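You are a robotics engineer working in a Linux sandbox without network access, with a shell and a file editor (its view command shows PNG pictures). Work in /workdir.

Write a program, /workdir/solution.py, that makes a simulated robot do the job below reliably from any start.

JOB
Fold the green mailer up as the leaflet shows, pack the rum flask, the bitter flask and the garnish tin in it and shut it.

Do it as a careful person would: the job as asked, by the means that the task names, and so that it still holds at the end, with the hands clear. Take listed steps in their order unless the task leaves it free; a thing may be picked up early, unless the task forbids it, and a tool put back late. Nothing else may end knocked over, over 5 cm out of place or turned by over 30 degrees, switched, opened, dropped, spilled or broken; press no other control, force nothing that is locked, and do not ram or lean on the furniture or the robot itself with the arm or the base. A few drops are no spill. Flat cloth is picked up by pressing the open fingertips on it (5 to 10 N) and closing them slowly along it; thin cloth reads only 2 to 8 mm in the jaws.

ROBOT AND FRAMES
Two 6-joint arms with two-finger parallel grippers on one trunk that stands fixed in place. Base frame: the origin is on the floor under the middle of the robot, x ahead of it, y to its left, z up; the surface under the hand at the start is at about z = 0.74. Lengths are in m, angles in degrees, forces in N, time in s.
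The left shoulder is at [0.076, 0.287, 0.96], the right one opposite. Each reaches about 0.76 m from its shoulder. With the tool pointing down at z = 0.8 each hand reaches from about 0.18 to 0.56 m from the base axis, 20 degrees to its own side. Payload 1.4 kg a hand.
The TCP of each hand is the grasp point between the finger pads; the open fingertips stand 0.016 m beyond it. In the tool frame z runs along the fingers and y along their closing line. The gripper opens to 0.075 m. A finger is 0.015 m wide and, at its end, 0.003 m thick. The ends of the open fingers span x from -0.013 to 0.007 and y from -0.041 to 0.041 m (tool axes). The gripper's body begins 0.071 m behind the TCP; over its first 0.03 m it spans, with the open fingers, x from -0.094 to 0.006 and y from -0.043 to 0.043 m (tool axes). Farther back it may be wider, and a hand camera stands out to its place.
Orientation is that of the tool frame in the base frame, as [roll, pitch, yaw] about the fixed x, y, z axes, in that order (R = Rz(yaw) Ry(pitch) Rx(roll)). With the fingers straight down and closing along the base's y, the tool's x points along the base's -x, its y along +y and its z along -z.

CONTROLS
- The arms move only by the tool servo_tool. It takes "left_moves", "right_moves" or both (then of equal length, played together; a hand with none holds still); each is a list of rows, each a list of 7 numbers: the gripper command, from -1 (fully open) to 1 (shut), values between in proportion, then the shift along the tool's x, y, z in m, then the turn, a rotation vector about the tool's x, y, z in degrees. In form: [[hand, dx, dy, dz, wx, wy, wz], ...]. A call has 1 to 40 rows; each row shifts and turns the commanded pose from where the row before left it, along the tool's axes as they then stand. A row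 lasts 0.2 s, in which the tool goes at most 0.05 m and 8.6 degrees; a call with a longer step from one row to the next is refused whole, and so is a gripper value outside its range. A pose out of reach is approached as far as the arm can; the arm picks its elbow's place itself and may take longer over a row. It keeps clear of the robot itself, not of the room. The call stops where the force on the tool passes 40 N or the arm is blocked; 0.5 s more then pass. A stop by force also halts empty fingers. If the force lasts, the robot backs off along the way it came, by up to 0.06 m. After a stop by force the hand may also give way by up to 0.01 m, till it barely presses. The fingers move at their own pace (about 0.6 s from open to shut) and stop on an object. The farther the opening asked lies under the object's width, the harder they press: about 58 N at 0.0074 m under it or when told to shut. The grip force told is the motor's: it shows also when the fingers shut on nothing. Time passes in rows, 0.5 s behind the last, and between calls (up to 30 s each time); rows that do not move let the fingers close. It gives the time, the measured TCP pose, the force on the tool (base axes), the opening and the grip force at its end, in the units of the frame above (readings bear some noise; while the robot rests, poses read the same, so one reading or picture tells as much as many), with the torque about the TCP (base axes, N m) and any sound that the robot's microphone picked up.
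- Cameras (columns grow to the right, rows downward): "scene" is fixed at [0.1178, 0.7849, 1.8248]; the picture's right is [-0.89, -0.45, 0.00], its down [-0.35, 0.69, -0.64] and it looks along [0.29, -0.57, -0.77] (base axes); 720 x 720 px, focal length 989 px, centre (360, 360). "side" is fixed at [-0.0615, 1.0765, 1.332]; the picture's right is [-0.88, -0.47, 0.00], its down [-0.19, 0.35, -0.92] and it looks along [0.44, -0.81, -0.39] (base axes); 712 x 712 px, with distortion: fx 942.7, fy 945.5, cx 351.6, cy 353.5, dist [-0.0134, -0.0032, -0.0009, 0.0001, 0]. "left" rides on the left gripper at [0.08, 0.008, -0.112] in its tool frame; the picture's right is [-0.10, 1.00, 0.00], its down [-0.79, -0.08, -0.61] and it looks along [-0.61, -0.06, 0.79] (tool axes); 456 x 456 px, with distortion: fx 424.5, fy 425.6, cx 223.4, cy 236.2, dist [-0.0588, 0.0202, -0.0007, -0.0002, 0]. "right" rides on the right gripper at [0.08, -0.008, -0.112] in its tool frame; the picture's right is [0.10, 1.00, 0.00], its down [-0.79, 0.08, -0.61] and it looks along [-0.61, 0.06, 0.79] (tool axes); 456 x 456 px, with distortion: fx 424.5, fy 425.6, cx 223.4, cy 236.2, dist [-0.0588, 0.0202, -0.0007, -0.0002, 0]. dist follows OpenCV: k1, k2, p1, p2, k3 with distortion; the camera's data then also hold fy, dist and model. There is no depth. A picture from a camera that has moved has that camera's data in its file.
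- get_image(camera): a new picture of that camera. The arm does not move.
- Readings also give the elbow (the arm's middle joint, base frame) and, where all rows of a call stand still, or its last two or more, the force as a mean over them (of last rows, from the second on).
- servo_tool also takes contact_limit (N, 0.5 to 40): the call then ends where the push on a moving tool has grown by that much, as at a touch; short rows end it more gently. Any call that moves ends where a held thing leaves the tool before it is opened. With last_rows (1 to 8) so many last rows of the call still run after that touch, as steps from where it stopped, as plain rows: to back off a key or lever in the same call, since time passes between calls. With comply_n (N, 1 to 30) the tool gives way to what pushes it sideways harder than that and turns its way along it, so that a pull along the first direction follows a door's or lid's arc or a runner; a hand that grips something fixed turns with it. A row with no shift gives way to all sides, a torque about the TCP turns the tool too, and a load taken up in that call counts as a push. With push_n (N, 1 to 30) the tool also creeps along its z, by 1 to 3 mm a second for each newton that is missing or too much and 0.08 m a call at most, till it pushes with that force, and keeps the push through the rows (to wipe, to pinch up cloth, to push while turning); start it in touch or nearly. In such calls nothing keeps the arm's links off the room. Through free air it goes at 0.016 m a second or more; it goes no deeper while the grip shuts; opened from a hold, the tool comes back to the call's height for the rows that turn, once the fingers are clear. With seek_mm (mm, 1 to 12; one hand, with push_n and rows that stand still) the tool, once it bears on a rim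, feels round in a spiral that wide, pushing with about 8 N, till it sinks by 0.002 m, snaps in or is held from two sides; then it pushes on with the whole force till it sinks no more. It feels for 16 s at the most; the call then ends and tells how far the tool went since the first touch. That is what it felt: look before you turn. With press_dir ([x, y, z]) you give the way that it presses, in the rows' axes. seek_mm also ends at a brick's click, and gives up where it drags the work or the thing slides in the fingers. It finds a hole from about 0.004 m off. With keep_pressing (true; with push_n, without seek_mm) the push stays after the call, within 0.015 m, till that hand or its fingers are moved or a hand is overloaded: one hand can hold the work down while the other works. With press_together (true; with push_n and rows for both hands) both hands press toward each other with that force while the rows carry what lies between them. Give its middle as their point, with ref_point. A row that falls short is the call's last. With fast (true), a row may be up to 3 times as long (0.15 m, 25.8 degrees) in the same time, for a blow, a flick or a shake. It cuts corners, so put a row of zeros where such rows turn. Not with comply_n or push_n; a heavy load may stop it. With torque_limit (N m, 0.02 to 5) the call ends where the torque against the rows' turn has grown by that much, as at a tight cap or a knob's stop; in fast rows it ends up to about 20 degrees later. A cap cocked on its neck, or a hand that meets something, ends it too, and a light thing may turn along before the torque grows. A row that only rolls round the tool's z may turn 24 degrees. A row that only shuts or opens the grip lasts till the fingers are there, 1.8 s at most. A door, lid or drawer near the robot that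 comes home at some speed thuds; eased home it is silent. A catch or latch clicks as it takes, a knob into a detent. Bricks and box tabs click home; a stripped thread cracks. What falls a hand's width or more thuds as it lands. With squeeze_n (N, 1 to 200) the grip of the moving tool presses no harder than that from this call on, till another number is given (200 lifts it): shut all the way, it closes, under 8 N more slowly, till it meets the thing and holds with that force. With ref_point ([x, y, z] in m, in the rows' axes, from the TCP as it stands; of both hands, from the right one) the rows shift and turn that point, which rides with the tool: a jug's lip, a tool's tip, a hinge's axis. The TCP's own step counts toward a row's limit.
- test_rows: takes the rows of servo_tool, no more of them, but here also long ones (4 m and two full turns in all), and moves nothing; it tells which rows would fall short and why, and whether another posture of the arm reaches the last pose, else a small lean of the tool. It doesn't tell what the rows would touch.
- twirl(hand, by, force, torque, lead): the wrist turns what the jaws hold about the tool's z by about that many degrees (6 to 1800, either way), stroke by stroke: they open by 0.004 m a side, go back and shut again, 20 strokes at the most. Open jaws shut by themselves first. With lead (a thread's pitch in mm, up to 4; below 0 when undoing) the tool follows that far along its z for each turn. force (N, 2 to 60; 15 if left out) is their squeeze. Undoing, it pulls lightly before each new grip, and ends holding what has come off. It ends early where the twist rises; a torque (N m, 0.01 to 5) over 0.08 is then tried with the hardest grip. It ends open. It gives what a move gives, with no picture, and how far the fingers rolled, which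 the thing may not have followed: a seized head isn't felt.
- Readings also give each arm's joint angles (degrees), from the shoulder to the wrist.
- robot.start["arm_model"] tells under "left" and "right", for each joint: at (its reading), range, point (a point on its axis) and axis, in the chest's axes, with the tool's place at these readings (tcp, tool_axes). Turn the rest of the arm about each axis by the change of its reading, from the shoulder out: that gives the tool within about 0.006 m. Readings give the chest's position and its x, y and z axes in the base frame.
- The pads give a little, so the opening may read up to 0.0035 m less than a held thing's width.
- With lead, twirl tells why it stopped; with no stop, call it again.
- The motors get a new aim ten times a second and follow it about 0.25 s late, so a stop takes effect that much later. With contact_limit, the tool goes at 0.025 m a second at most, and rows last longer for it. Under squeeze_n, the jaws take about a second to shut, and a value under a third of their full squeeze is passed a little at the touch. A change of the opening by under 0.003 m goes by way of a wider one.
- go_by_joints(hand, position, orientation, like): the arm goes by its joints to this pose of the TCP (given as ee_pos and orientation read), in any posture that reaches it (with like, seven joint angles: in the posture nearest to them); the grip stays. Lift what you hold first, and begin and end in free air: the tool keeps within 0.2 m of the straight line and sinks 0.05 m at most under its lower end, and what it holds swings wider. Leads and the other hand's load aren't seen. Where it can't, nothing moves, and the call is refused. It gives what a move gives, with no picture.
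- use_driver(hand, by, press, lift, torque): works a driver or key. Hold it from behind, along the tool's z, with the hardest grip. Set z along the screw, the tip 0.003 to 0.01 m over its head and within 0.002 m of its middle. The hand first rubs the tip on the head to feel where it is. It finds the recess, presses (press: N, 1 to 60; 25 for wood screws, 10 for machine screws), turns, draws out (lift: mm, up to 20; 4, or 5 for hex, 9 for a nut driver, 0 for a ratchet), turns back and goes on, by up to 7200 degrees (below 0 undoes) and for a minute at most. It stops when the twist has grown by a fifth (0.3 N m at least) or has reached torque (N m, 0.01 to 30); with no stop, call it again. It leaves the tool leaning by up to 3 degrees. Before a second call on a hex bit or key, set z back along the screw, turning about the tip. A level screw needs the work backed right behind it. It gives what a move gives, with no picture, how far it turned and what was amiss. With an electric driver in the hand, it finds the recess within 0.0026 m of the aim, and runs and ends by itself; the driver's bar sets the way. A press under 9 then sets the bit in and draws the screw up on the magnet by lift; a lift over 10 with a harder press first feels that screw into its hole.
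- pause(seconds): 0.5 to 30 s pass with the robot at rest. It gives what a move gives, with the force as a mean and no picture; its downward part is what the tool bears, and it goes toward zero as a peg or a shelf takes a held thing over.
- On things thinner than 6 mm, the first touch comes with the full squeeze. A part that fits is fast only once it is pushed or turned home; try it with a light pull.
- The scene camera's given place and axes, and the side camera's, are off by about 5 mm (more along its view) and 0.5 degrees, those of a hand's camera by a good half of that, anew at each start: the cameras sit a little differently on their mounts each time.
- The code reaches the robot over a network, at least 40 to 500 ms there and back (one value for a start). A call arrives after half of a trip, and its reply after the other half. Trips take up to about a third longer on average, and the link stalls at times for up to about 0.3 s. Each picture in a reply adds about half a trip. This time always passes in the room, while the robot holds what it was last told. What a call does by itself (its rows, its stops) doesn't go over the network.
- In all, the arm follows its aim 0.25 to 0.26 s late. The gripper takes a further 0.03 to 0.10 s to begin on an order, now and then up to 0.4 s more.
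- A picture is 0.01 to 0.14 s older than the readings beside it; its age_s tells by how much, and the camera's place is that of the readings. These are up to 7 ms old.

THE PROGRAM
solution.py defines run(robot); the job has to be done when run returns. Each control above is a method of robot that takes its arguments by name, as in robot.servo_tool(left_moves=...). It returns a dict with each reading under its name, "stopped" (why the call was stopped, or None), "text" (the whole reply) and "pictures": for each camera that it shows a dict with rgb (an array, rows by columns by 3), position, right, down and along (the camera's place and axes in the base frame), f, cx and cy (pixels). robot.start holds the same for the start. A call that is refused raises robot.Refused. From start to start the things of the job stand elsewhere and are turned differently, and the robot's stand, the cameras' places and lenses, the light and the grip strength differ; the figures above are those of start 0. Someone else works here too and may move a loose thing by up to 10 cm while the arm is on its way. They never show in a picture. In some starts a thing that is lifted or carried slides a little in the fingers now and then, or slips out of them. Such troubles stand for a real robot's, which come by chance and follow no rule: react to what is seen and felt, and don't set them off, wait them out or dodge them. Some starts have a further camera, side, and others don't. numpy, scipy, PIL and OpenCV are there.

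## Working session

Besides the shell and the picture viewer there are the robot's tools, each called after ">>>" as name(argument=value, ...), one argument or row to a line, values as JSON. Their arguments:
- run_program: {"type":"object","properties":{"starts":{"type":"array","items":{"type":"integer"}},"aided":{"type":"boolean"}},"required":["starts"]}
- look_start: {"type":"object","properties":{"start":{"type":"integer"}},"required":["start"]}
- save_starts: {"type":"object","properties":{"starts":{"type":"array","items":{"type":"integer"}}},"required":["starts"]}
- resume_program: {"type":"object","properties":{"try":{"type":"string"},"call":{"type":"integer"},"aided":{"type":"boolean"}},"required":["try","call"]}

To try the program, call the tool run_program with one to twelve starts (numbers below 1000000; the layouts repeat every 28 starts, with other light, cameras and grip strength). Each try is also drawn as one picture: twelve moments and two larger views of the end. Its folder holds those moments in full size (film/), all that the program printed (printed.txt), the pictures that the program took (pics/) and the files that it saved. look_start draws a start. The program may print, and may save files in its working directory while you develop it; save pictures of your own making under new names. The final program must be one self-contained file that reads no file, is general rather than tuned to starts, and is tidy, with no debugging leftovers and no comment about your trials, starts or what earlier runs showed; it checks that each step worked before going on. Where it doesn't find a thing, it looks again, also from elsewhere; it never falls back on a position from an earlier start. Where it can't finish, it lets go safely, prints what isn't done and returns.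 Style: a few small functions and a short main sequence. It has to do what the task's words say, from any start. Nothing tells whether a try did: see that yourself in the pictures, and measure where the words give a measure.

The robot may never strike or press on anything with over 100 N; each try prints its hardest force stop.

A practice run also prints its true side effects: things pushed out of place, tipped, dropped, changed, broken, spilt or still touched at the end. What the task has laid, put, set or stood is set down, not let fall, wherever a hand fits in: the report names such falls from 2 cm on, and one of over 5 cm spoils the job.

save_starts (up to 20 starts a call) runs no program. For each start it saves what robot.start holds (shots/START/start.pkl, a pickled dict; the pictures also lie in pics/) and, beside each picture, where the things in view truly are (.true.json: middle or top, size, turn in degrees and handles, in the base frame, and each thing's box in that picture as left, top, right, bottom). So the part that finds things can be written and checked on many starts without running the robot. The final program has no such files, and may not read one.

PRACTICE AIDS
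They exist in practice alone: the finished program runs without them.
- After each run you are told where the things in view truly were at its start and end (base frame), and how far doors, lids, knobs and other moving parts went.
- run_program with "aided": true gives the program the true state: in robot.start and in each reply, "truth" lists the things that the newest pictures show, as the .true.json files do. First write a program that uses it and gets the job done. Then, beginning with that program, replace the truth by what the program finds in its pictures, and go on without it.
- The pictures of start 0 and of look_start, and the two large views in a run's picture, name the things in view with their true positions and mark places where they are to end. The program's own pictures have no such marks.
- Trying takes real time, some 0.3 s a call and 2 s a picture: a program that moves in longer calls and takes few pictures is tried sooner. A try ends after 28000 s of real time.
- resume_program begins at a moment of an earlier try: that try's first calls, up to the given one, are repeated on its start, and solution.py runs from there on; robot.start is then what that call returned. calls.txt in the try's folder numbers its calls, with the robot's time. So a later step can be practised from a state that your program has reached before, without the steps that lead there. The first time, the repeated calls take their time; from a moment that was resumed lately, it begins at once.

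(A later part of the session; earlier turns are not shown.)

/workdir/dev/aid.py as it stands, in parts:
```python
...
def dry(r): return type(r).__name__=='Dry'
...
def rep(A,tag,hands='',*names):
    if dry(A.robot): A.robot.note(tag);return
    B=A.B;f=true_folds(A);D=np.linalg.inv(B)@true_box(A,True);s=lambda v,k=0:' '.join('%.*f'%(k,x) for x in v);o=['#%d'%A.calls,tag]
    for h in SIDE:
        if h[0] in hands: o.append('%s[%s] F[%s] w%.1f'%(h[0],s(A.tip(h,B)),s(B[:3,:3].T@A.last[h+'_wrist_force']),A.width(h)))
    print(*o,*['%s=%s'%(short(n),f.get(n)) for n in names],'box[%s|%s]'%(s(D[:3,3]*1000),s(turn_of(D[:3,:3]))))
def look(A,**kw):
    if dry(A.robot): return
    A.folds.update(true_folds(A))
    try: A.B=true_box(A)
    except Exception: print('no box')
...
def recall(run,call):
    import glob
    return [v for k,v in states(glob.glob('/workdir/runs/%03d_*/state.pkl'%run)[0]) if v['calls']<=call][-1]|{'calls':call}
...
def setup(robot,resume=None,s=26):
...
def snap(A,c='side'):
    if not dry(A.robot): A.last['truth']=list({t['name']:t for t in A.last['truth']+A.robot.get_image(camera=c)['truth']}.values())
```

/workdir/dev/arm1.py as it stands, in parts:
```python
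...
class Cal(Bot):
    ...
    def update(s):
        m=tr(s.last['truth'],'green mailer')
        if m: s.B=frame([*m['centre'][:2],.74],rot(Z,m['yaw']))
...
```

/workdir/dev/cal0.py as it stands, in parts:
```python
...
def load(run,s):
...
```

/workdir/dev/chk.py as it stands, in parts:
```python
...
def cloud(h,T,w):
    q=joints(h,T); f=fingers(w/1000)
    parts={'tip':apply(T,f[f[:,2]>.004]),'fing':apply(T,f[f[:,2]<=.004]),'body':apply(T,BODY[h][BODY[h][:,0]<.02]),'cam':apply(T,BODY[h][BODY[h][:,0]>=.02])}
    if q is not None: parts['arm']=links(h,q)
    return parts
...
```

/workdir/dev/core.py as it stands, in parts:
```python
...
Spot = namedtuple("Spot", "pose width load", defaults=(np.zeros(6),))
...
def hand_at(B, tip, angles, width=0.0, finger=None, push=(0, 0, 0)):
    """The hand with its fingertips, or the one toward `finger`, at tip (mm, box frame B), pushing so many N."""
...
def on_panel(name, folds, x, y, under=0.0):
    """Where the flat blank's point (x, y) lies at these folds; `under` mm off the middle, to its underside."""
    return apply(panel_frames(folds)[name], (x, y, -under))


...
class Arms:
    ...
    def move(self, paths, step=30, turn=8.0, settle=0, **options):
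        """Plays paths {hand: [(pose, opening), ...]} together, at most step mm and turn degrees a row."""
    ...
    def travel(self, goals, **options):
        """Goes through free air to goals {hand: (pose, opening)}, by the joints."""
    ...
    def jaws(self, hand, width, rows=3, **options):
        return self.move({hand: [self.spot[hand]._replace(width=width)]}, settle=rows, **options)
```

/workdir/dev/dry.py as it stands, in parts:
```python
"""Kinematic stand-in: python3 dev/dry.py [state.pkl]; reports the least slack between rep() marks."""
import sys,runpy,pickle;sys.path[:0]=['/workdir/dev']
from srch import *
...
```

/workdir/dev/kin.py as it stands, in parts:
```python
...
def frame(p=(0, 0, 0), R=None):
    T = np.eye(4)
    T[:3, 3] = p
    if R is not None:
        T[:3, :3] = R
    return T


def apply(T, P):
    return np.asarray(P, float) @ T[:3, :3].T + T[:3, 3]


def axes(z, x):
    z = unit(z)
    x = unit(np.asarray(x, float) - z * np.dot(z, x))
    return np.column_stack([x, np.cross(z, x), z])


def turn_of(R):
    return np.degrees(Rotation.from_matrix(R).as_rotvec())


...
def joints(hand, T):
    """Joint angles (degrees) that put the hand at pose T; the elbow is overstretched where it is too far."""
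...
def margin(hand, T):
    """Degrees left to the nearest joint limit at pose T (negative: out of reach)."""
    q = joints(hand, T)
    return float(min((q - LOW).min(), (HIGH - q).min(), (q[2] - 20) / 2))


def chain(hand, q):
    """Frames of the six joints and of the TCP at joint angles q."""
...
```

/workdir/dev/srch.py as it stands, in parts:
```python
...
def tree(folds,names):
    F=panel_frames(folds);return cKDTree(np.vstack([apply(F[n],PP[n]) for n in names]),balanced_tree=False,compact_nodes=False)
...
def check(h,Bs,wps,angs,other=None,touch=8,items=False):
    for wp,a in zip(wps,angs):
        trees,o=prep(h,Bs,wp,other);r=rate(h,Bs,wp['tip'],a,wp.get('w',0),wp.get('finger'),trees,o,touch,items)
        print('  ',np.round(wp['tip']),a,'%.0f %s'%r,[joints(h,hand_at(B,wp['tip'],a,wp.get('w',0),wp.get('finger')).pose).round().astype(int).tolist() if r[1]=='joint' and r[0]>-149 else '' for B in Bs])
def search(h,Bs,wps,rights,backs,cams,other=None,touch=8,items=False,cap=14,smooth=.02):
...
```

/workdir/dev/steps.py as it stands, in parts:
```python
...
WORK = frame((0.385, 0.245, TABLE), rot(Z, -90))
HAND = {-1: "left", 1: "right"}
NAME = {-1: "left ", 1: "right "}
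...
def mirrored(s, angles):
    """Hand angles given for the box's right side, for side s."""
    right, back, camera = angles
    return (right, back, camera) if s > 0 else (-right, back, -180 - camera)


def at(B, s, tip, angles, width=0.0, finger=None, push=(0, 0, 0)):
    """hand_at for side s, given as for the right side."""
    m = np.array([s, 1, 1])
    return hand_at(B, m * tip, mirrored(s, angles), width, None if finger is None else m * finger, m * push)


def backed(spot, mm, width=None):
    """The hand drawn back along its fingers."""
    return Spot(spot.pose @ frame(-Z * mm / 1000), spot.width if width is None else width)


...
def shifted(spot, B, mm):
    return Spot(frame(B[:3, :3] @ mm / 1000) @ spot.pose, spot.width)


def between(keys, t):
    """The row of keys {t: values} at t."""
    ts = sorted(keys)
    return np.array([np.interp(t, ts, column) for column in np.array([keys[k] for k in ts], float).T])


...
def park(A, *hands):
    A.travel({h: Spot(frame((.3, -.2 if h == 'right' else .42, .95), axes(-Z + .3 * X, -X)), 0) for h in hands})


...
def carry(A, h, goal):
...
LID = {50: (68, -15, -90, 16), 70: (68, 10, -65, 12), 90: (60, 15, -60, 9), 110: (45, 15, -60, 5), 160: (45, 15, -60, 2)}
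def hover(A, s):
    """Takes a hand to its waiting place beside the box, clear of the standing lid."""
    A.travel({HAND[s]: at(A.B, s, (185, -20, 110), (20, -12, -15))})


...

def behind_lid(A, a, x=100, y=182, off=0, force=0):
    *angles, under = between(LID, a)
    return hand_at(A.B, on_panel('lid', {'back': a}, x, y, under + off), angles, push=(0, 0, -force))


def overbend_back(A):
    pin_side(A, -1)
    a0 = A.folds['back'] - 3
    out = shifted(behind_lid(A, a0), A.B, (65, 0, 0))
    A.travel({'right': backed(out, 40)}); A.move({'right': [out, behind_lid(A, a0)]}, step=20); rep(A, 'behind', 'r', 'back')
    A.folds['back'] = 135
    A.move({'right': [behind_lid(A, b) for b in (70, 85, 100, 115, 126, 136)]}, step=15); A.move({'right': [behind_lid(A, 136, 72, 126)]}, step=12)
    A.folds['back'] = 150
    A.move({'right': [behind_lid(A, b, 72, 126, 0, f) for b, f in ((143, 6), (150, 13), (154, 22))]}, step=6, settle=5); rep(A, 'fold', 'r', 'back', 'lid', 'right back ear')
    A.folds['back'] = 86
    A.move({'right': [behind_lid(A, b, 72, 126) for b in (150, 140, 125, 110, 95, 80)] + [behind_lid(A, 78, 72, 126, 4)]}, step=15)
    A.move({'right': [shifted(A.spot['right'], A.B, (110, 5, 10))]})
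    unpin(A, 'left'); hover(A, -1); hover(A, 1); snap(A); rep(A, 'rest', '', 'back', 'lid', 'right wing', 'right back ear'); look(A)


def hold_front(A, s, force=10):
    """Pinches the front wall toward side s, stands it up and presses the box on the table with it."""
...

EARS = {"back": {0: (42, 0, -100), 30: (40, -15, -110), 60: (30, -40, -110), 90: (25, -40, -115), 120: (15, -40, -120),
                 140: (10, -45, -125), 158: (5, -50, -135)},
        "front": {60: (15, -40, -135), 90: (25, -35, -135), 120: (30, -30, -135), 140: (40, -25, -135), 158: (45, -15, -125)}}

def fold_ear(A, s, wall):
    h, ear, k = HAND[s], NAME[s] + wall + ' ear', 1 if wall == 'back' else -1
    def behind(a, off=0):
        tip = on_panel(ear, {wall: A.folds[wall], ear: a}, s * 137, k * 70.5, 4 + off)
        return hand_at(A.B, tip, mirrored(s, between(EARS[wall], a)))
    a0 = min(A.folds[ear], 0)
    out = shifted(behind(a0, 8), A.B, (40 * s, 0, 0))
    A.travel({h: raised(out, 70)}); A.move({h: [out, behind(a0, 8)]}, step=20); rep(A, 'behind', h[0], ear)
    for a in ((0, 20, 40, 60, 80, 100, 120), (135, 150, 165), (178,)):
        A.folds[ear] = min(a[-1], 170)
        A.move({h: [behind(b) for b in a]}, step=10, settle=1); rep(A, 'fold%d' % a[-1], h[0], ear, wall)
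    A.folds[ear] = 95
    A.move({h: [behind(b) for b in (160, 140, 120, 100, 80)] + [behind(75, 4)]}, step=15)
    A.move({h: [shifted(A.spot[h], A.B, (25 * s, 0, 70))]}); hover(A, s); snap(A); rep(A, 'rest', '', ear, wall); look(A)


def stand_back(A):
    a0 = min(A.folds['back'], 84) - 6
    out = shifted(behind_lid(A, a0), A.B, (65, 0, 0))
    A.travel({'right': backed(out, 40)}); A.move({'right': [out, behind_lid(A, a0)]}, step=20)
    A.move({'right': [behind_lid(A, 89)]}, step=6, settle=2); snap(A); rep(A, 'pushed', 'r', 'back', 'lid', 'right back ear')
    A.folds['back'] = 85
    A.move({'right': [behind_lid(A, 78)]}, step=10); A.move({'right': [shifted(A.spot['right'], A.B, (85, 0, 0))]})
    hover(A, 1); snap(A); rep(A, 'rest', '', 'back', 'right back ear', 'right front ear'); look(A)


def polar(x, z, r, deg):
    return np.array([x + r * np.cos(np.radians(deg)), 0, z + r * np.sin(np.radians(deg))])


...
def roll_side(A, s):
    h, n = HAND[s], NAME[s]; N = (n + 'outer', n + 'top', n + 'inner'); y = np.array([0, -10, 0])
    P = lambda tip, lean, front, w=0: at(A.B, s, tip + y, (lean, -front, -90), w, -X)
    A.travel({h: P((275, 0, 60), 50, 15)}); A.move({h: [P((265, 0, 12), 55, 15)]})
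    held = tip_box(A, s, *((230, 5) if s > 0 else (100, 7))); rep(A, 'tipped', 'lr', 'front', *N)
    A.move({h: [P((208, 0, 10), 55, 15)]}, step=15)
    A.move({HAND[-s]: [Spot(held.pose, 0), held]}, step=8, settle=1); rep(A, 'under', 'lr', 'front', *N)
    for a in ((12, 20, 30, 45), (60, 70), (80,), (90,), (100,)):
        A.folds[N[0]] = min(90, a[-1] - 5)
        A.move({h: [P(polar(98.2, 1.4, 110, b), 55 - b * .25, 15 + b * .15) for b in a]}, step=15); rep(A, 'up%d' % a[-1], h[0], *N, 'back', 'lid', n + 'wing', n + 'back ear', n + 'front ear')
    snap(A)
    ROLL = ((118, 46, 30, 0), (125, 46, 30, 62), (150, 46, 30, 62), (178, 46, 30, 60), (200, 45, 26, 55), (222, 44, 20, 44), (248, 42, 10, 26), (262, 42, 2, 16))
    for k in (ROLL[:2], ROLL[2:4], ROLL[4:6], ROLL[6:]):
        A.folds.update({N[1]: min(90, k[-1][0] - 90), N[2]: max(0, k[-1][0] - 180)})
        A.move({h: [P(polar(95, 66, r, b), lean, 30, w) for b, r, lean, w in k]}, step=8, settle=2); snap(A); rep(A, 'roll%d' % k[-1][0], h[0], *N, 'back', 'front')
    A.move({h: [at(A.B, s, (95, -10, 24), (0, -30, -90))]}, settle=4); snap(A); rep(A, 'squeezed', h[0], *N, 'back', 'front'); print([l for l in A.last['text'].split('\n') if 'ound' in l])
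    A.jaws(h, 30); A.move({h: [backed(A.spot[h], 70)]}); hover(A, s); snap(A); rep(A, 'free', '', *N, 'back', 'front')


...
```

```bash
cd /workdir; python3 - <<'E'
s=open('dev/steps.py').read()
a=s.index("def behind_lid(");b=s.index("def overbend_back")
s=s[:a]+'''def behind_lid(A, a, x=100, y=182, off=0, force=0, s=1):
    *angles, under = between(LID, a)
    return at(A.B, s, on_panel('lid', {'back': a}, x, y, under + off), angles, push=(0, 0, -force))


'''+s[b:]
s=s.replace("step=6, settle=5); rep(A, 'fold', 'r', 'back', 'lid', 'right back ear')","step=6, settle=5); wait(A, 12); rep(A, 'fold', 'r', 'back', 'lid', 'right back ear')")
a=s.index("def stand_back(");b=s.index("def polar")
s=s[:a]+'''def stand_back(A, s):
    h = HAND[s]; P = lambda a: behind_lid(A, a, s=s)
    a0 = min(A.folds['back'], 84) - 6
    out = shifted(P(a0), A.B, (65 * s, 0, 0))
    A.travel({h: backed(out, 40)}); A.move({h: [out, P(a0)]}, step=20)
    A.move({h: [P(89)]}, step=6, settle=2); rep(A, 'pushed', h[0], 'back', 'lid')
    A.folds['back'] = 87
    A.move({h: [P(78)]}, step=10); A.move({h: [shifted(A.spot[h], A.B, (85 * s, 0, 0))]})
    hover(A, s); snap(A); rep(A, 'rest', '', 'back', NAME[s] + 'back ear', NAME[s] + 'front ear'); look(A)


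def let_go_front(A, s):
    h = HAND[s]
    A.move({h: [Spot(A.spot[h].pose, 0)]}, step=8); A.jaws(h, 30)
    A.move({h: [backed(A.spot[h], 70)]}); hover(A, s); A.folds['front'] = 84; snap(A); rep(A, 'let go', '', 'front', 'back'); look(A)


def wait(A, t):
    if not dry(A.robot): A.robot.pause(seconds=t)


'''+s[b:]
s=s.replace("for a in ((12, 20, 30, 45), (60, 70), (80,), (90,), (100,)):","for a in ((12, 20, 30, 45), (60, 75, 90, 100)):")
a=s.index("    ROLL = (");b=s.index("PALM =")
s=s[:a]+'''    ROLL = ((118, 46, 30, 0), (125, 46, 30, 62), (150, 46, 30, 62), (178, 46, 30, 60), (200, 48, 26, 55), (225, 52, 20, 55), (240, 54, 12, 40), (252, 54, 6, 27), (262, 54, 2, 16))
    for k in (ROLL[:2], ROLL[2:4], ROLL[4:6], ROLL[6:]):
        A.folds.update({N[1]: min(90, k[-1][0] - 90), N[2]: max(0, k[-1][0] - 180)})
        A.move({h: [P(polar(95, 66, r, b) + (0, 7, 0), lean, 30, w) for b, r, lean, w in k]}, step=8, settle=2); rep(A, 'roll%d' % k[-1][0], h[0], *N, 'back', 'front')
    A.move({h: [at(A.B, s, (95, -3, 13), (0, -30, -90))]}, settle=4); snap(A); rep(A, 'squeezed', h[0], *N, 'back', 'front')
    A.folds.update(dict.fromkeys(N, 90))
    A.jaws(h, 30); A.move({h: [backed(A.spot[h], 80)]}); rep(A, 'free', '', *N)
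    Q = lambda z, f=0: at(A.B, s, (92.5, -10, z), (0, -25, -90), push=(0, 0, -f))
    A.move({h: [Q(85)]}, settle=2); A.move({h: [Q(69)]}, step=5, settle=1); rep(A, 'on', h[0], *N)
    A.move({h: [Q(66, 12)]}, step=8, settle=2); rep(A, 'pressed', h[0], *N)
    A.move({h: [Q(90)]}); hover(A, s); snap(A); rep(A, 'free', '', *N, 'back', 'front')


SECOND = frame((0.385, 0.115, TABLE), rot(Z, -90))


'''+s[b:]
open('dev/steps.py','w').write(s)
E
cat > solution.py <<'E'
import sys; sys.path[:0]=['/workdir/dev']
from steps import *
def run(robot):
    A=setup(robot,(42,193));look(A)
    let_go_front(A,-1);park(A,'left')
    hold_front(A,1,0)
    carry(A,'right',SECOND)
    A.move({'right':[at(A.B, 1, on_panel('front', {'front': 88}, 45, -56.5 - 40), (30, -2, 0), 0, push=(0, 0, -10))]},step=8,settle=1);rep(A,'held','r','front');look(A)
    hover(A,-1)
    fold_ear(A,-1,'back');fold_ear(A,-1,'front');stand_back(A,-1)
    roll_side(A,-1)
    let_go_front(A,1)
E
python3 dev/dry.py | awk 'NF>2'
```

```text
   5 let go 
  32 fold120 l/left wing:2
  34 fold165 l/left wing:4
  35 fold178 l/lid:1 l/left wing:0
  43 rest l/left wing:4
  50 behind ljoint:6
  54 fold120 ljoint:7
  55 fold165 l/front:4 l/left front ear:5
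  56 fold178 l/front:2 l/left front ear:3
  65 rest l/front:7 l/left front ear:5
  72 pushed ljoint:3
  78 rest ljoint:4
  95 roll178 l/left wing:1
  97 roll225 l/left wing:1
  99 roll262 l/left front ear:5 l/left outer:2 l/left top:2 l/left inner:2
 101 squeezed l/left front ear:6 l/left outer:2 l/left top:2 l/left inner:3
 103 free l/left front ear:6 l/left outer:2 l/left top:2 l/left inner:3
 117 let go 
```

```bash
cd /workdir; for y in 0.06 0.16 0.2; do echo == $y; sed -i "s/^SECOND = .*/SECOND = frame((0.385, $y, TABLE), rot(Z, -90))/" dev/steps.py; python3 dev/dry.py 2>&1| awk 'NF>2' | cut -c1-150; done; for yaw in -80 -100; do echo == yaw $yaw;  sed -i "s/^SECOND = .*/SECOND = frame((0.385, 0.13, TABLE), rot(Z, $yaw))/" dev/steps.py; python3 dev/dry.py 2>&1| awk 'NF>2'| cut -c1-150; done
```

```text
== 0.06
   5 let go 
  34 fold120 l/left wing:2
  36 fold165 l/left wing:4
  37 fold178 l/lid:2 l/left wing:1
  45 rest l/left wing:4
  52 behind ljoint:4
  55 fold120 ljoint:6
  57 fold165 l/front:4 l/left front ear:5
  58 fold178 l/front:2 l/left front ear:3
  67 rest l/front:7 l/left front ear:5
  74 pushed ljoint:2
  80 rest ljoint:3
  99 roll178 l/left wing:1
 101 roll225 l/left wing:1
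 102 roll262 l/left front ear:5 l/left outer:3 l/left top:2 l/left inner:2
 104 squeezed l/left front ear:6 l/left outer:2 l/left top:2 l/left inner:3
 107 free l/left front ear:6 l/left outer:2 l/left top:2 l/left inner:3
 121 let go 
== 0.16
   5 let go 
  28 behind ljoint:7
  32 fold120 l/left wing:2
  34 fold165 l/left wing:5
  35 fold178 l/lid:1 l/left wing:0
  43 rest l/left wing:4
  55 fold165 l/front:4 l/left front ear:5
  56 fold178 l/front:2 l/left front ear:3
  64 rest l/front:7 l/left front ear:5
  72 pushed ljoint:2
  77 rest ljoint:2
  95 roll178 l/left wing:1
  97 roll225 l/left wing:1
  98 roll262 l/left front ear:5 l/left outer:2 l/left top:2 l/left inner:2
 100 squeezed l/left front ear:6 l/left outer:2 l/left top:2 l/left inner:3
 103 free l/left front ear:6 l/left outer:2 l/left top:2 l/left inner:3
 117 let go 
== 0.2
   5 let go 
  28 behind ljoint:3
  32 fold120 l/left wing:3
  34 fold165 l/left wing:5
  35 fold178 l/lid:1 l/left wing:1
  43 rest l/left wing:4
  55 fold165 l/front:4 l/left front ear:5
  56 fold178 l/front:2 l/left front ear:3
  64 rest l/front:7 l/left front ear:5
  71 pushed ljoint:3
  77 rest ljoint:3
  83 tipped ljoint:2
  86 under ljoint:5
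  95 roll178 l/left wing:1
  97 roll225 l/left wing:1
  98 roll262 l/left front ear:5 l/left outer:2 l/left top:2 l/left inner:2
 100 squeezed l/left front ear:6 l/left outer:2 l/left top:2 l/left inner:3
 103 free l/left front ear:6 l/left outer:2 l/left top:2 l/left inner:3
 117 let go 
== yaw -80
   5 let go 
  31 fold120 l/left wing:2
  33 fold165 l/left wing:4
  34 fold178 l/lid:2 l/left wing:1
  43 rest l/left wing:4
  49 behind ljoint:1
  53 fold120 ljoint:2
  54 fold165 l/front:4 l/left front ear:5
  55 fold178 l/front:1 l/left front ear:3
  64 rest l/front:7 l/left front ear:5
  71 pushed ljoint:3
  77 rest ljoint:5
  95 roll178 l/left wing:1
  97 roll225 l/left wing:1
  99 roll262 l/left front ear:4 l/left outer:2 l/left top:2 l/left inner:2
 101 squeezed l/left front ear:6 l/left outer:2 l/left top:2 l/left inner:3
 103 free l/left front ear:6 l/left outer:2 l/left top:2 l/left inner:3
 118 let go 
== yaw -100
   5 let go 
  28 behind ljoint:4
  32 fold120 l/left wing:3
  34 fold165 l/left wing:5
  35 fold178 l/lid:1 l/left wing:1
  43 rest l/left wing:4
  55 fold165 l/front:4 l/left front ear:5
  56 fold178 l/front:2 l/left front ear:3
  65 rest l/front:7 l/left front ear:5
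  72 pushed ljoint:3
  78 rest ljoint:3
  84 tipped ljoint:4
  86 under ljoint:6
  95 roll178 l/left wing:1
  97 roll225 l/left wing:1
  99 roll262 l/left front ear:5 l/left outer:2 l/left top:2 l/left inner:2
 100 squeezed l/left front ear:6 l/left outer:2 l/left top:2 l/left inner:3
 103 free l/left front ear:6 l/left outer:2 l/left top:2 l/left inner:3
 117 let go 
```

```bash
cd /workdir; sed -i "s/^SECOND = .*/SECOND = frame((0.385, 0.14, TABLE), rot(Z, -90))/" dev/steps.py; python3 -c "
import sys;sys.path[:0]=['dev']
from aid import *
print(recall(42,193)['folds'])"
```

```text
{'base': 0.0, 'front': 86.8, 'back': 87.3, 'lid': 0.8, 'flap': -1.3, 'left front ear': 0.1, 'left back ear': -34.4, 'left wing': 0.6, 'left outer': 0.7, 'left top': 0.7, 'left inner': -0.0, 'right front ear': 89.8, 'right back ear': 89.8, 'right wing': -0.3, 'right outer': 90.2, 'right top': 99.1, 'right inner': 26.4}
```

```bash
cd /workdir; cat dev/chk.py | head -42; cat > dev/t.py <<'E'
import sys;sys.path[:0]=['/workdir/dev']
from srch import *
from steps import *
for s,B in((1,WORK),(-1,SECOND)):
    h=HAND[s];ear=NAME[s]+'back ear'
    for a in (60,100,120,150,178):
        fo={'back':87,ear:a,'lid':.8}
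        sp=hand_at(B,on_panel(ear,fo,s*137,70.5,4),mirrored(s,between(EARS['back'],a)))
        t=tree(fo,['lid',NAME[s]+'wing','flap'])
        print(h,a,{k:round(t.query(apply(np.linalg.inv(B),v)*1000)[0].min()) for k,v in cloud(h,sp.pose,0).items()})
E
python3 dev/t.py
```

```text
import cv2
from model import *
from shape import *
from scipy.spatial import cKDTree
def cloud(h,T,w):
    q=joints(h,T); f=fingers(w/1000)
    parts={'tip':apply(T,f[f[:,2]>.004]),'fing':apply(T,f[f[:,2]<=.004]),'body':apply(T,BODY[h][BODY[h][:,0]<.02]),'cam':apply(T,BODY[h][BODY[h][:,0]>=.02])}
    if q is not None: parts['arm']=links(h,q)
    return parts
def pdist(P,poly):
    a=np.array(poly,float);b=np.roll(a,-1,0);d=b-a;p=P[:,None,:2]-a
    t=np.clip((p*d).sum(2)/(d*d).sum(1),0,1);e=np.linalg.norm(p-t[...,None]*d,axis=2).min(1)
    cr=((a[:,1]>P[:,1:2])!=(b[:,1]>P[:,1:2]))&(P[:,:1]<a[:,0]+(P[:,1:2]-a[:,1])*d[:,0]/(d[:,1]+1e-9))
    e[cr.sum(1)%2==1]=0
    return np.hypot(e,P[:,2])-1.4
def clear(h,T,w,B,folds,other=None,lim=8,skip=()):
    out=[];F=panel_frames(folds);C=cloud(h,T,w)
    for part,P in C.items():
        P=apply(np.linalg.inv(B),P)*1000
        if part!='tip':
            if P[:,2].min()<lim: out.append((P[:,2].min(),part,'table'))
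        for n,(_,_,_,poly) in PANELS.items():
            if n in skip or (part=='tip' and n=='base'): continue
            d=pdist(apply(np.linalg.inv(F[n]),P),poly).min()
            if d<lim: out.append((d,part,n))
    if other:
        O=cloud(*other);tree=cKDTree(np.vstack(list(O.values())))
        for part,P in C.items():
            d=tree.query(P)[0].min()*1000
            if d<lim+15: out.append((d,part,'HAND'))
    return ' '.join('%s/%s:%.0f'%(a,b.replace('left ','l').replace('right ','r').replace(' ',''),d) for d,a,b in sorted(out))
def draw(hands,B,folds,views=((0,0),(90,0),(0,89)),size=420,k=.85,c=(0,0,90)):
    ims=[]
    for az,el in views:
        im=np.full((size,size,3),255,np.uint8);R=rot(X,el)@rot(Z,-az)
        pr=lambda P:(((np.asarray(P)-c)@R.T)[:,[0,2]]*[k,-k]+size/2).astype(np.int32)
        for (h,T,w),col in zip(hands,((200,80,0),(0,0,200),(0,150,200),(150,0,150))):
            for P in cloud(h,T,w).values():
                u=pr(apply(np.linalg.inv(B),P)*1000);u=u[((u>=0)&(u<size)).all(1)];im[u[:,1],u[:,0]]=col
        for n,F in panel_frames(folds).items(): cv2.polylines(im,[pr(apply(F,np.c_[PANELS[n][3],np.zeros(len(PANELS[n][3]))]))],True,(0,130,0),1)
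        ims.append(im)
    return np.hstack(ims)
right 60 {'tip': 53, 'fing': 19, 'body': 1, 'cam': 141, 'arm': 78}
right 100 {'tip': 49, 'fing': 10, 'body': 7, 'cam': 147, 'arm': 74}
right 120 {'tip': 45, 'fing': 9, 'body': 5, 'cam': 145, 'arm': 63}
right 150 {'tip': 39, 'fing': 16, 'body': 8, 'cam': 142, 'arm': 78}
right 178 {'tip': 33, 'fing': 4, 'body': 0, 'cam': 125, 'arm': 67}
left 60 {'tip': 53, 'fing': 19, 'body': 1, 'cam': 141, 'arm': 88}
left 100 {'tip': 49, 'fing': 10, 'body': 7, 'cam': 147, 'arm': 70}
left 120 {'tip': 45, 'fing': 9, 'body': 4, 'cam': 145, 'arm': 62}
left 150 {'tip': 39, 'fing': 16, 'body': 8, 'cam': 142, 'arm': 64}
left 178 {'tip': 33, 'fing': 4, 'body': 1, 'cam': 125, 'arm': 54}
```

```bash
cd /workdir; cat > dev/t.py <<'E'
import sys;sys.path[:0]=['/workdir/dev']
from srch import *
from steps import *
s,B=1,WORK
h=HAND[s];ear=NAME[s]+'back ear'
wps=[]
for a in (-30,0,30,60,90,120,150,175):
    fo={'back':88,'front':87,ear:min(a,168),'lid':.8,'left back ear':-30}
    wps.append(dict(tip=on_panel(ear,{**fo,ear:a},s*137,70.5,4),folds=fo,on=[ear]))
other=((-45,-60,41),(-30,-2,-180),0)
check(h,[B],wps,[tuple(between(EARS['back'],a)) for a in (-30,0,30,60,90,120,150,175)],other)
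search(h,[B],wps,range(0,61,10),range(-55,16,10),range(-150,-59,15),other,cap=16)
E
time python3 dev/t.py
```

```text
   [129.  81.  15.] (np.float64(42.0), np.float64(0.0), np.float64(-100.0)) -13 touch ['']
   [137.  61.  15.] (np.float64(42.0), np.float64(0.0), np.float64(-100.0)) 1 touch ['']
   [133.  39.  16.] (np.float64(40.0), np.float64(-15.0), np.float64(-110.0)) 4 touch ['']
   [119.  23.  17.] (np.float64(30.0), np.float64(-40.0), np.float64(-110.0)) -3 body ['']
   [99. 15. 17.] (np.float64(25.0), np.float64(-40.0), np.float64(-115.0)) 1 body ['']
   [77. 19. 17.] (np.float64(15.0), np.float64(-40.0), np.float64(-120.0)) -1 body ['']
   [61. 33. 16.] (np.float64(7.222222222222222), np.float64(-47.77777777777778), np.float64(-130.55555555555554)) 2 body ['']
   [54. 49. 16.] (np.float64(5.0), np.float64(-50.0), np.float64(-135.0)) -4 body ['']
   [129.  81.  15.] (50, 15, -75) -4 touch ['']
   [137.  61.  15.] (50, 15, -75) 5 touch ['']
   [133.  39.  16.] (50, 15, -75) 11 table ['']
   [119.  23.  17.] (50, -15, -105) 13 body ['']
   [99. 15. 17.] (40, -35, -135) 15 body ['']
   [77. 19. 17.] (20, -45, -105) 10 body ['']
   [61. 33. 16.] (20, -55, -135) 8 body ['']
   [54. 49. 16.] (0, -55, -135) 4 body ['']
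real	0m24.144s
user	0m24.376s
sys	0m0.080s
```

```bash
cd /workdir; cat > dev/t.py <<'E'
import sys;sys.path[:0]=['/workdir/dev']
from srch import *
from steps import *
K={0:(48,10,-80), 30:(48,5,-85), 60:(48,-17,-105), 90:(38,-35,-125), 120:(25,-48,-125), 150:(15,-56,-135), 175:(5,-58,-138)}
for s,B in((1,WORK),(-1,SECOND)):
  h=HAND[s];ear=NAME[s]+'back ear'
  wps=[];As=(-30,0,30,45,60,75,90,120,150,175)
  for a in As:
    fo={'back':88,'front':87,ear:min(a,168),'lid':.8}
    wps.append(dict(tip=on_panel(ear,{**fo,ear:a},s*137,70.5,4),folds=fo,on=[ear]))
  other=((-45*s,-60,41),mirrored(-s,(30,-2,0)),0)
  check(h,[B],wps,[tuple(int(v) for v in mirrored(s,between(K,a))) for a in As],other)
E
time python3 dev/t.py
```

```text
   [129.  81.  15.] (48, 10, -80) -6 touch ['']
   [137.  61.  15.] (48, 10, -80) 5 touch ['']
   [133.  39.  16.] (48, 5, -85) 10 touch ['']
   [128.  30.  16.] (48, -6, -95) 11 touch ['']
   [119.  23.  17.] (48, -17, -105) 11 body ['']
   [110.  17.  17.] (43, -26, -115) 5 body ['']
   [99. 15. 17.] (38, -35, -125) 3 body ['']
   [77. 19. 17.] (25, -48, -125) 6 body ['']
   [61. 33. 16.] (15, -56, -135) 4 body ['']
   [54. 49. 16.] (5, -58, -138) 7 body ['']
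   [-129.   81.   15.] (-48, 10, -100) -6 touch ['']
   [-137.   61.   15.] (-48, 10, -100) 5 touch ['']
   [-133.   39.   16.] (-48, 5, -95) 10 touch ['']
   [-128.   30.   16.] (-48, -6, -85) 11 touch ['']
   [-119.   23.   17.] (-48, -17, -75) 11 body ['']
   [-110.   17.   17.] (-43, -26, -65) 5 body ['']
   [-99.  15.  17.] (-38, -35, -55) 3 body ['']
   [-77.  19.  17.] (-25, -48, -55) 6 body ['']
   [-61.  33.  16.] (-15, -56, -45) 4 body ['']
   [-54.  49.  16.] (-5, -58, -42) 7 body ['']
real	0m1.652s
user	0m1.801s
sys	0m0.064s
```

```bash
cd /workdir; python3 - <<'E'
s=open('dev/steps.py').read()
a=s.index('EARS = {');b=s.index('        "front": {60')
s=s[:a]+'''EARS = {"back": {0: (48, 10, -80), 30: (48, 5, -85), 60: (48, -17, -105), 75: (45, -27, -125), 90: (40, -36, -135),
                 120: (25, -48, -130), 150: (17, -56, -138), 175: (5, -58, -138)},
'''+s[b:]
s=s.replace("A.move({h: [behind(b) for b in a]}, step=10, settle=1); rep(A, 'fold%d' % a[-1], h[0], ear, wall)","A.move({h: [behind(b) for b in a]}, step=10, settle=8 if a[-1] > 170 else 1); rep(A, 'fold%d' % a[-1], h[0], ear, wall)")
s=s.replace("for a in ((0, 20, 40, 60, 80, 100, 120), (135, 150, 165), (178,)):","for a in ((0, 20, 40, 60, 75, 90, 105, 120), (135, 150, 165, 178)):")
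open('dev/steps.py','w').write(s)
E
python3 dev/dry.py | awk 'NF>2'
```

```text
   5 let go 
  28 behind ljoint:4
  32 fold120 l/left front ear:6 l/left wing:6
  36 fold178 l/left front ear:5
  43 rest l/left front ear:6 l/left wing:3
  50 behind ljoint:8
  57 fold178 l/front:2 l/left front ear:3
  66 rest l/front:7 l/left front ear:5
  73 pushed ljoint:4
  79 rest ljoint:3
  96 roll178 l/left wing:1
  98 roll225 l/left wing:1
  99 roll262 l/left front ear:5 l/left outer:2 l/left top:2 l/left inner:2
 101 squeezed l/left front ear:6 l/left outer:2 l/left top:2 l/left inner:3
 104 free l/left front ear:6 l/left outer:2 l/left top:2 l/left inner:3
 118 let go 
```

>>> resume_program(
  try="042_start26",
  call=193,
  aided=true,
)

```text
start 26: the program ran to its end; ended at 548 s after 65 calls; force stops 0; side effects: none; picture: runs/043_start26/film.png
truly, at the start (base frame, m): green mailer middle [0.434, 0.072, 0.741], turned -97.0 degrees; rum flask middle [0.603, -0.36, 0.76], turned 101.0 degrees; green mailer inside top [0.437, 0.071, 0.743], turned -97.0 degrees; bitter flask middle [0.585, -0.27, 0.76], turned 97.0 degrees; garnish tin middle [0.567, -0.18, 0.759], turned 104.0 degrees; green mailer front wall middle [0.346, 0.082, 0.741], turned to 0.0 degrees (shut 90.0, open 0.0); green mailer right front ear middle [0.334, -0.038, 0.741], turned to -0.0 degrees (shut 90.0, open 0.0); green mailer left front ear middle [0.361, 0.201, 0.741], turned to -0.0 degrees (shut 90.0, open 0.0); green mailer right outer wall middle [0.419, -0.058, 0.741], turned to -0.0 degrees (shut 90.0, open 0.0); green mailer right wall top middle [0.415, -0.092, 0.741], turned to 0.0 degrees (shut 90.0, open 0.0); green mailer right inner wall middle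 [0.411, -0.126, 0.741], turned to 0.0 degrees (shut 90.0, open 0.0); green mailer left outer wall middle [0.448, 0.201, 0.741], turned to -0.0 degrees (shut 90.0, open 0.0); green mailer back wall middle [0.521, 0.062, 0.741], turned to -0.0 degrees (shut 90.0, open 0.0); green mailer right back ear middle [0.506, -0.057, 0.741], turned to 0.0 degrees (shut 90.0, open 0.0); green mailer left wall top middle [0.452, 0.235, 0.741], turned to 0.0 degrees (shut 90.0, open 0.0); green mailer left inner wall middle [0.456, 0.269, 0.741], turned to 0.0 degrees (shut 90.0, open 0.0)
truly, at the end (base frame, m): green mailer middle [0.387, 0.14, 0.741], turned -88.0 degrees; rum flask middle [0.614, -0.35, 0.76], turned 89.0 degrees; green mailer inside top [0.391, 0.14, 0.743], turned -88.0 degrees; bitter flask middle [0.615, -0.258, 0.76], turned 85.0 degrees; garnish tin middle [0.616, -0.166, 0.759], turned 92.0 degrees; green mailer left wall top middle [0.382, 0.278, 0.793], turned to 52.9 degrees (shut 90.0, open 0.0); green mailer left inner wall middle [0.383, 0.254, 0.816], turned to 37.3 degrees (shut 90.0, open 0.0); green mailer right wall top middle [0.39, 0.045, 0.805], turned to 80.7 degrees (shut 90.0, open 0.0); green mailer left lid wing middle [0.446, 0.252, 0.86], turned to -1.4 degrees (shut 90.0, open 0.0); green mailer right lid wing middle [0.452, 0.032, 0.86], turned to -0.2 degrees (shut 90.0, open 0.0); green mailer left outer wall middle [0.383, 0.259, 0.766], turned to 49.8 degrees (shut 90.0, open 0.0); green mailer right front ear middle [0.355, 0.044, 0.774], turned to 89.6 degrees (shut 90.0, open 0.0); green mailer right outer wall middle [0.39, 0.042, 0.773], turned to 89.6 degrees (shut 90.0, open 0.0); green mailer left front ear middle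 [0.348, 0.234, 0.774], turned to 89.0 degrees (shut 90.0, open 0.0); green mailer right inner wall middle [0.39, 0.049, 0.775], turned to 98.6 degrees (shut 90.0, open 0.0); green mailer right back ear middle [0.423, 0.046, 0.773], turned to 89.5 degrees (shut 90.0, open 0.0)
truly, parts that move: green mailer front wall turns from 90 (shut) to 0 (open) degrees: 0 at the start, 0 to 87.1 on the way, 83 at the end; green mailer right front ear turns from 90 (shut) to 0 (open) degrees: -0 at the start, -0 to 90 on the way, 89.6 at the end; green mailer left front ear turns from 90 (shut) to 0 (open) degrees: -0 at the start, -1.1 to 160.7 on the way, 89 at the end; green mailer right outer wall turns from 90 (shut) to 0 (open) degrees: -0 at the start, -0 to 90.4 on the way, 89.6 at the end; green mailer right wall top turns from 90 (shut) to 0 (open) degrees: 0 at the start, 0 to 99.1 on the way, 80.7 at the end; green mailer right inner wall turns from 90 (shut) to 0 (open) degrees: 0 at the start, 0 to 106.2 on the way, 98.6 at the end; green mailer left outer wall turns from 90 (shut) to 0 (open) degrees: -0 at the start, -0 to 90.4 on the way, 49.8 at the end; green mailer back wall turns from 90 (shut) to 0 (open) degrees: -0 at the start, -0 to 87.4 on the way, 87.4 at the end
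 -0|0 -0 0]
#209 behind l[-124 91 14] F[-2 7 -3] w0.0 lbkE=-34.2 box[-0 -0 -0|0 0 -0]
#210 fold120 l[-79 19 16] F[-2 0 1] w0.0 lbkE=116.8 bk=87.2 box[0 0 -0|0 0 -0]
#211 fold178 l[-54 50 15] F[-0 -3 -1] w0.0 lbkE=172.0 bk=87.1 box[1 2 -0|0 0 -0]
#215 rest lbkE=None bk=87.1 box[1 2 -0|0 -0 -1]
STOP None ["left hand out of reach, approached as far as the arm can: row 2 (row 2: the arm would meet the robot's body; short by 0.009 m and 0.0 degrees)"]
#217 behind l[-178 -70 59] F[-1 -1 3] w0.0 lfrE=-1.1 box[-0 0 -0|0 0 -0]
STOP None ["left hand out of reach, approached as far as the arm can: row 1 (row 1: the arm would meet the robot's body; short by 0.009 m and 0.0 degrees)"]
#218 fold120 l[-178 -70 59] F[-0 -0 2] w0.0 lfrE=-1.1 fr=87.0 box[-0 0 -0|0 0 -0]
#219 fold178 l[-56 -40 15] F[-2 3 -2] w0.0 lfrE=160.7 fr=87.0 box[-0 -1 -0|-0 0 0]
#223 rest lfrE=89.0 fr=87.1 box[-0 -1 -1|0 -0 1]
#226 pushed l[-101 69 127] F[-2 3 -1] w0.0 bk=87.1 lid=0.5 box[-0 1 -0|0 0 -0]
#230 rest bk=87.1 lbkE=None lfrE=88.9 box[-0 0 -1|0 -0 -0]
#234 tipped l[-265 -11 12] F[2 -2 1] w0.0 r[48 -55 49] F[-3 1 0] w2.6 fr=86.9 louter=0.5 ltop=0.7 linner=0.4 box[0 0 12|-0 7 0]
#236 under l[-209 -11 8] F[-2 2 -1] w0.0 r[44 -55 40] F[4 -4 11] w2.6 fr=86.9 louter=10.5 ltop=5.9 linner=5.3 box[0 2 -0|0 0 0]
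#237 up45 l[-179 -8 78] F[-5 4 -2] w0.0 louter=40.3 ltop=9.4 linner=8.6 bk=None lid=None lwing=0.9 lbkE=None lfrE=88.9 box[0 2 -0|0 0 -0]
#238 up100 l[-83 -9 109] F[-3 4 -0] w0.0 louter=90.4 ltop=12.1 linner=10.1 bk=None lid=None lwing=0.9 lbkE=None lfrE=90.1 box[0 2 -0|0 0 -0]
#240 roll125 l[-94 5 92] F[1 0 1] w62.1 louter=90.4 ltop=28.3 linner=12.9 bk=None fr=87.0 box[0 2 -0|0 0 -0]
#241 roll178 l[-75 7 57] F[-0 -1 2] w60.5 louter=88.9 ltop=74.9 linner=11.5 bk=None fr=87.0 box[1 3 -0|0 -0 -0]
#242 roll225 l[-80 9 27] F[1 1 1] w55.0 louter=88.2 ltop=96.4 linner=31.9 bk=None fr=86.9 box[1 3 -0|0 -0 -1]
#243 roll262 l[-89 8 19] F[-2 -3 12] w22.2 louter=89.1 ltop=96.1 linner=65.8 bk=None fr=86.9 box[1 3 -0|0 0 -0]
#245 squeezed l[-89 8 20] F[-6 -4 9] w20.7 louter=89.2 ltop=91.0 linner=72.6 bk=None fr=86.9 box[1 3 -0|0 -0 -0]
#247 free louter=61.0 ltop=58.6 linner=39.8 box[-0 2 -0|0 0 0]
#249 on l[-92 -9 71] F[-1 -0 2] w0.0 louter=47.7 ltop=68.4 linner=46.3 box[-0 2 -0|1 0 0]
#250 pressed l[-93 -14 65] F[-0 -0 13] w0.0 louter=47.5 ltop=70.9 linner=48.2 box[-0 2 -0|0 0 0]
#253 free louter=49.8 ltop=52.9 linner=37.3 bk=87.4 fr=87.1 box[-0 2 -0|-0 0 0]
#258 let go fr=None bk=None box[-1 3 0|0 0 0]
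```

```bash
cd /workdir; cat dev/probe.py; grep -n "test_rows" -r runs/*/solution.py | head -3; grep -n "body" runs/*/printed.txt | cut -c1-220 | head -20
```

```text
from steps import *
def probe(A):
    if dry(A.robot): return
    rng=np.random.default_rng(0);out=[]
    A.travel({'left':Spot(frame((.3,.5,.95),axes(-Z+X*.3,Y)),0),'right':Spot(frame((.33,-.3,.92),axes(-Z,-Y)),0)})
    while len(out)<200:
        h='right';s=SIDE[h]
        T=hand_at(np.eye(4),(rng.uniform(220,360),s*rng.uniform(-150,300),rng.uniform(745,850)),(-rng.uniform(0,55),s*rng.uniform(-20,50),rng.uniform(0,360))).pose
        if margin(h,T)<5: continue
        F=chain(h,joints(h,T))
        if not .1<min(F[3][0,3],F[4][0,3])<.24: continue
        D=np.linalg.inv(A.aim[h])@T
        r=A.robot.test_rows(**{h+'_moves':[[1,*map(float,D[:3,3]),*map(float,turn_of(D[:3,:3]))]]});out.append((h,T,r['text']))
    pickle.dump(out,open('probe.pkl','wb'))
runs/003_start26/solution.py:21:    r=robot.test_rows(left_moves=[[1,-0.5,0,0.1,0,0,0]]); print(r)
runs/018_start26/solution.py:31:            r=robot.test_rows(left_moves=rows)['text']
runs/034_start26/solution.py:14:        r=A.robot.test_rows(**{h+'_moves':[[1,*map(float,D[:3,3]),*map(float,turn_of(D[:3,:3]))]]});out.append((h,T,r['text']))
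runs/015_start26/printed.txt:18:NOTE ["left hand out of reach, approached as far as the arm can: row 2 (row 2: the arm would meet the robot's body; short by 0.011 m and 3.0 degrees)"]
runs/015_start26/printed.txt:19:SHORT ["left hand out of reach, approached as far as the arm can: row 2 (row 2: the arm would meet the robot's body; short by 0.011 m and 3.0 degrees)"]
runs/032_start26/printed.txt:25:STOP None ["left hand out of reach, approached as far as the arm can: row 4 (row 4: the arm would meet the robot's body; short by 0.007 m and 0.0 degrees)"]
runs/043_start26/printed.txt:12:STOP None ["left hand out of reach, approached as far as the arm can: row 2 (row 2: the arm would meet the robot's body; short by 0.009 m and 0.0 degrees)"]
runs/043_start26/printed.txt:14:STOP None ["left hand out of reach, approached as far as the arm can: row 1 (row 1: the arm would meet the robot's body; short by 0.009 m and 0.0 degrees)"]
```

```bash
cd /workdir; cat > dev/probe.py <<'E'
from steps import *
def probe(A):
    if dry(A.robot): return
    rng=np.random.default_rng(0);out=[]
    A.travel({'left':Spot(frame((.3,.55,.97),axes(-Z+X*.3,Y)),0),'right':Spot(frame((.33,-.1,.95),axes(-Z,-X)),0)})
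    while len(out)<400:
        h='right';s=SIDE[h]
        B=frame((0,0,0),rot(Z,-90))
        T=hand_at(frame((rng.uniform(.24,.38),s*rng.uniform(-.2,.4),rng.uniform(.745,.85)),rot(Z,-90)),(0,0,0),(rng.uniform(-40,40),-rng.uniform(0,60),rng.uniform(-200,20))).pose
        if margin(h,T)<5: continue
        F=chain(h,joints(h,T))
        if not .09<min(F[3][0,3],F[4][0,3])<.24: continue
        D=np.linalg.inv(A.aim[h])@T
        r=A.robot.test_rows(**{h+'_moves':[[1,*map(float,D[:3,3]),*map(float,turn_of(D[:3,:3]))]]});out.append((h,T,r['text']))
    pickle.dump(out,open('probe.pkl','wb'))
E
cat > solution.py <<'E'
import sys; sys.path[:0]=['/workdir/dev']
from probe import *
def run(robot):
    A=setup(robot);probe(A);print([k for k in A.last])
E
```

```text
(no output)
```

>>> run_program(
  starts=[26],
  aided=true,
)

```text
start 26: the program ran to its end; ended at 77 s after 401 calls; force stops 0; side effects: none; picture: runs/044_start26/film.png
truly, at the start (base frame, m): green mailer middle [0.434, 0.072, 0.741], turned -97.0 degrees; rum flask middle [0.603, -0.36, 0.76], turned 101.0 degrees; green mailer inside top [0.437, 0.071, 0.743], turned -97.0 degrees; bitter flask middle [0.585, -0.27, 0.76], turned 97.0 degrees; garnish tin middle [0.567, -0.18, 0.759], turned 104.0 degrees; green mailer front wall middle [0.346, 0.082, 0.741], turned to 0.0 degrees (shut 90.0, open 0.0); green mailer right front ear middle [0.334, -0.038, 0.741], turned to -0.0 degrees (shut 90.0, open 0.0); green mailer left front ear middle [0.361, 0.201, 0.741], turned to -0.0 degrees (shut 90.0, open 0.0); green mailer right outer wall middle [0.419, -0.058, 0.741], turned to -0.0 degrees (shut 90.0, open 0.0); green mailer right wall top middle [0.415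, -0.092, 0.741], turned to 0.0 degrees (shut 90.0, open 0.0); green mailer right inner wall middle [0.411, -0.126, 0.741], turned to 0.0 degrees (shut 90.0, open 0.0); green mailer left outer wall middle [0.448, 0.201, 0.741], turned to -0.0 degrees (shut 90.0, open 0.0); green mailer back wall middle [0.521, 0.062, 0.741], turned to -0.0 degrees (shut 90.0, open 0.0); green mailer right back ear middle [0.506, -0.057, 0.741], turned to 0.0 degrees (shut 90.0, open 0.0); green mailer left wall top middle [0.452, 0.235, 0.741], turned to 0.0 degrees (shut 90.0, open 0.0); green mailer left inner wall middle [0.456, 0.269, 0.741], turned to 0.0 degrees (shut 90.0, open 0.0)
truly, at the end (base frame, m): green mailer middle [0.434, 0.072, 0.741], turned -97.0 degrees; rum flask middle [0.603, -0.36, 0.76], turned 101.0 degrees; green mailer inside top [0.437, 0.071, 0.743], turned -97.0 degrees; bitter flask middle [0.585, -0.27, 0.76], turned 97.0 degrees; garnish tin middle [0.567, -0.18, 0.759], turned 104.0 degrees; green mailer right front ear middle [0.334, -0.038, 0.741], turned to -0.0 degrees (shut 90.0, open 0.0); green mailer right wall top middle [0.415, -0.092, 0.741], turned to 0.0 degrees (shut 90.0, open 0.0); green mailer right inner wall middle [0.411, -0.126, 0.741], turned to 0.0 degrees (shut 90.0, open 0.0); green mailer right outer wall middle [0.419, -0.058, 0.741], turned to -0.0 degrees (shut 90.0, open 0.0); green mailer front wall middle [0.346, 0.082, 0.741], turned to 0.0 degrees (shut 90.0, open 0.0); green mailer right back ear middle [0.506, -0.057, 0.741], turned to 0.0 degrees (shut 90.0, open 0.0); green mailer back wall middle [0.521, 0.062, 0.741], turned to -0.0 degrees (shut 90.0, open 0.0); green mailer right lid wing middle [0.595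, -0.058, 0.741], turned to 0.0 degrees (shut 90.0, open 0.0); green mailer left front ear middle [0.361, 0.201, 0.741], turned to -0.0 degrees (shut 90.0, open 0.0); goods board middle [0.585, -0.27, 0.745], turned 11.0 degrees; green mailer lid middle [0.607, 0.052, 0.741], turned to -0.0 degrees (shut 90.0, open 0.0)
truly, parts that move: green mailer front wall turns from 90 (shut) to 0 (open) degrees: 0 at the start, 0 to 0 on the way, 0 at the end; green mailer right front ear turns from 90 (shut) to 0 (open) degrees: -0 at the start, -0 to -0 on the way, -0 at the end; green mailer left front ear turns from 90 (shut) to 0 (open) degrees: -0 at the start, -0 to -0 on the way, -0 at the end; green mailer right outer wall turns from 90 (shut) to 0 (open) degrees: -0 at the start, -0 to -0 on the way, -0 at the end; green mailer right wall top turns from 90 (shut) to 0 (open) degrees: 0 at the start, 0 to 0 on the way, 0 at the end; green mailer right inner wall turns from 90 (shut) to 0 (open) degrees: 0 at the start, 0 to 0 on the way, 0 at the end; green mailer left outer wall turns from 90 (shut) to 0 (open) degrees: -0 at the start, -0 to -0 on the way, -0 at the end; green mailer back wall turns from 90 (shut) to 0 (open) degrees: -0 at the start, -0 to -0 on the way, -0 at the end
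['stopped', 'text', 'clock', 'left_ee_pos', 'left_orientation', 'left_wrist_force', 'left_torque', 'left_gripper_width', 'left_finger_force', 'left_joint angles', 'left_elbow', 'right_ee_pos', 'right_orientation', 'right_wrist_force', 'right_torque', 'right_gripper_width', 'right_finger_force', 'right_joint angles', 'right_elbow', "left joints allow a turn about the tool's z of", "right joints allow a turn about the tool's z of", 'chest position', 'chest axes', 'truth', 'pictures']
```

```bash
cd /workdir; cat > dev/t.py <<'E'
import sys;sys.path[:0]=['/workdir/dev']
from srch import *
import pickle,re,collections
D=pickle.load(open('/workdir/runs/044_start26/probe.pkl','rb'))
print(collections.Counter(re.sub(r'[-\d.]+','#',d[2])[:170] for d in D).most_common(8))
rows=[]
for h,T,t in D:
    F=chain(h,joints(h,T));bad='body' in t
    m=re.search(r'short by ([\d.]+) m',t)
    rows.append((bad,float(m.group(1)) if m else 0,*F[3][:3,3],*F[4][:3,3],*apply(T,(.08,-.008,-.112)),*F[2][:3,3]))
R=np.array(rows);print(R[:,0].mean())
im=np.full((900,1500,3),255,np.uint8)
for k,(a,b,c) in enumerate(((2,3,4),(5,6,7),(8,9,10))):
  for r in R:
    col=(0,0,255) if r[0] else (0,160,0)
    cv2.circle(im,(int(250+k*500+r[b]*450),int(450-r[a]*1200)),3,col,-1)
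    cv2.circle(im,(int(50+k*500+r[a]*1200),int(900-(r[c]-.7)*1000)),3,col,-1)
  for x in (.1,.15,.2,.25): cv2.line(im,(k*500,int(450-x*1200)),(k*500+500,int(450-x*1200)),(200,200,200));cv2.line(im,(int(50+k*500+x*1200),450),(int(50+k*500+x*1200),900),(200,200,200))
  for y in (-.3,0,.3):cv2.line(im,(int(250+k*500+y*450),0),(int(250+k*500+y*450),450),(200,200,200))
  for z in (.8,.9,1,1.1):cv2.line(im,(k*500,int(900-(z-.7)*1000)),(k*500+500,int(900-(z-.7)*1000)),(200,200,200))
cv2.imwrite('/workdir/pics/m.png',im)
E
python3 dev/t.py
```

```text
[('every row is in reach', 270), ("right hand would fall short: row # (row #: the arm would meet the robot's body; short by # m and # degrees; no clear posture reaches the last pose from here; it does with", 109), ("right hand would fall short: row # (row #: the arm would meet the robot's body; short by # m and # degrees; no clear posture reaches the last pose from here)", 14), ("right hand would fall short: row # (row #: the arm would meet the robot's body; short by # m and # degrees; another posture of the arm reaches the last pose)", 7)]
0.325
```

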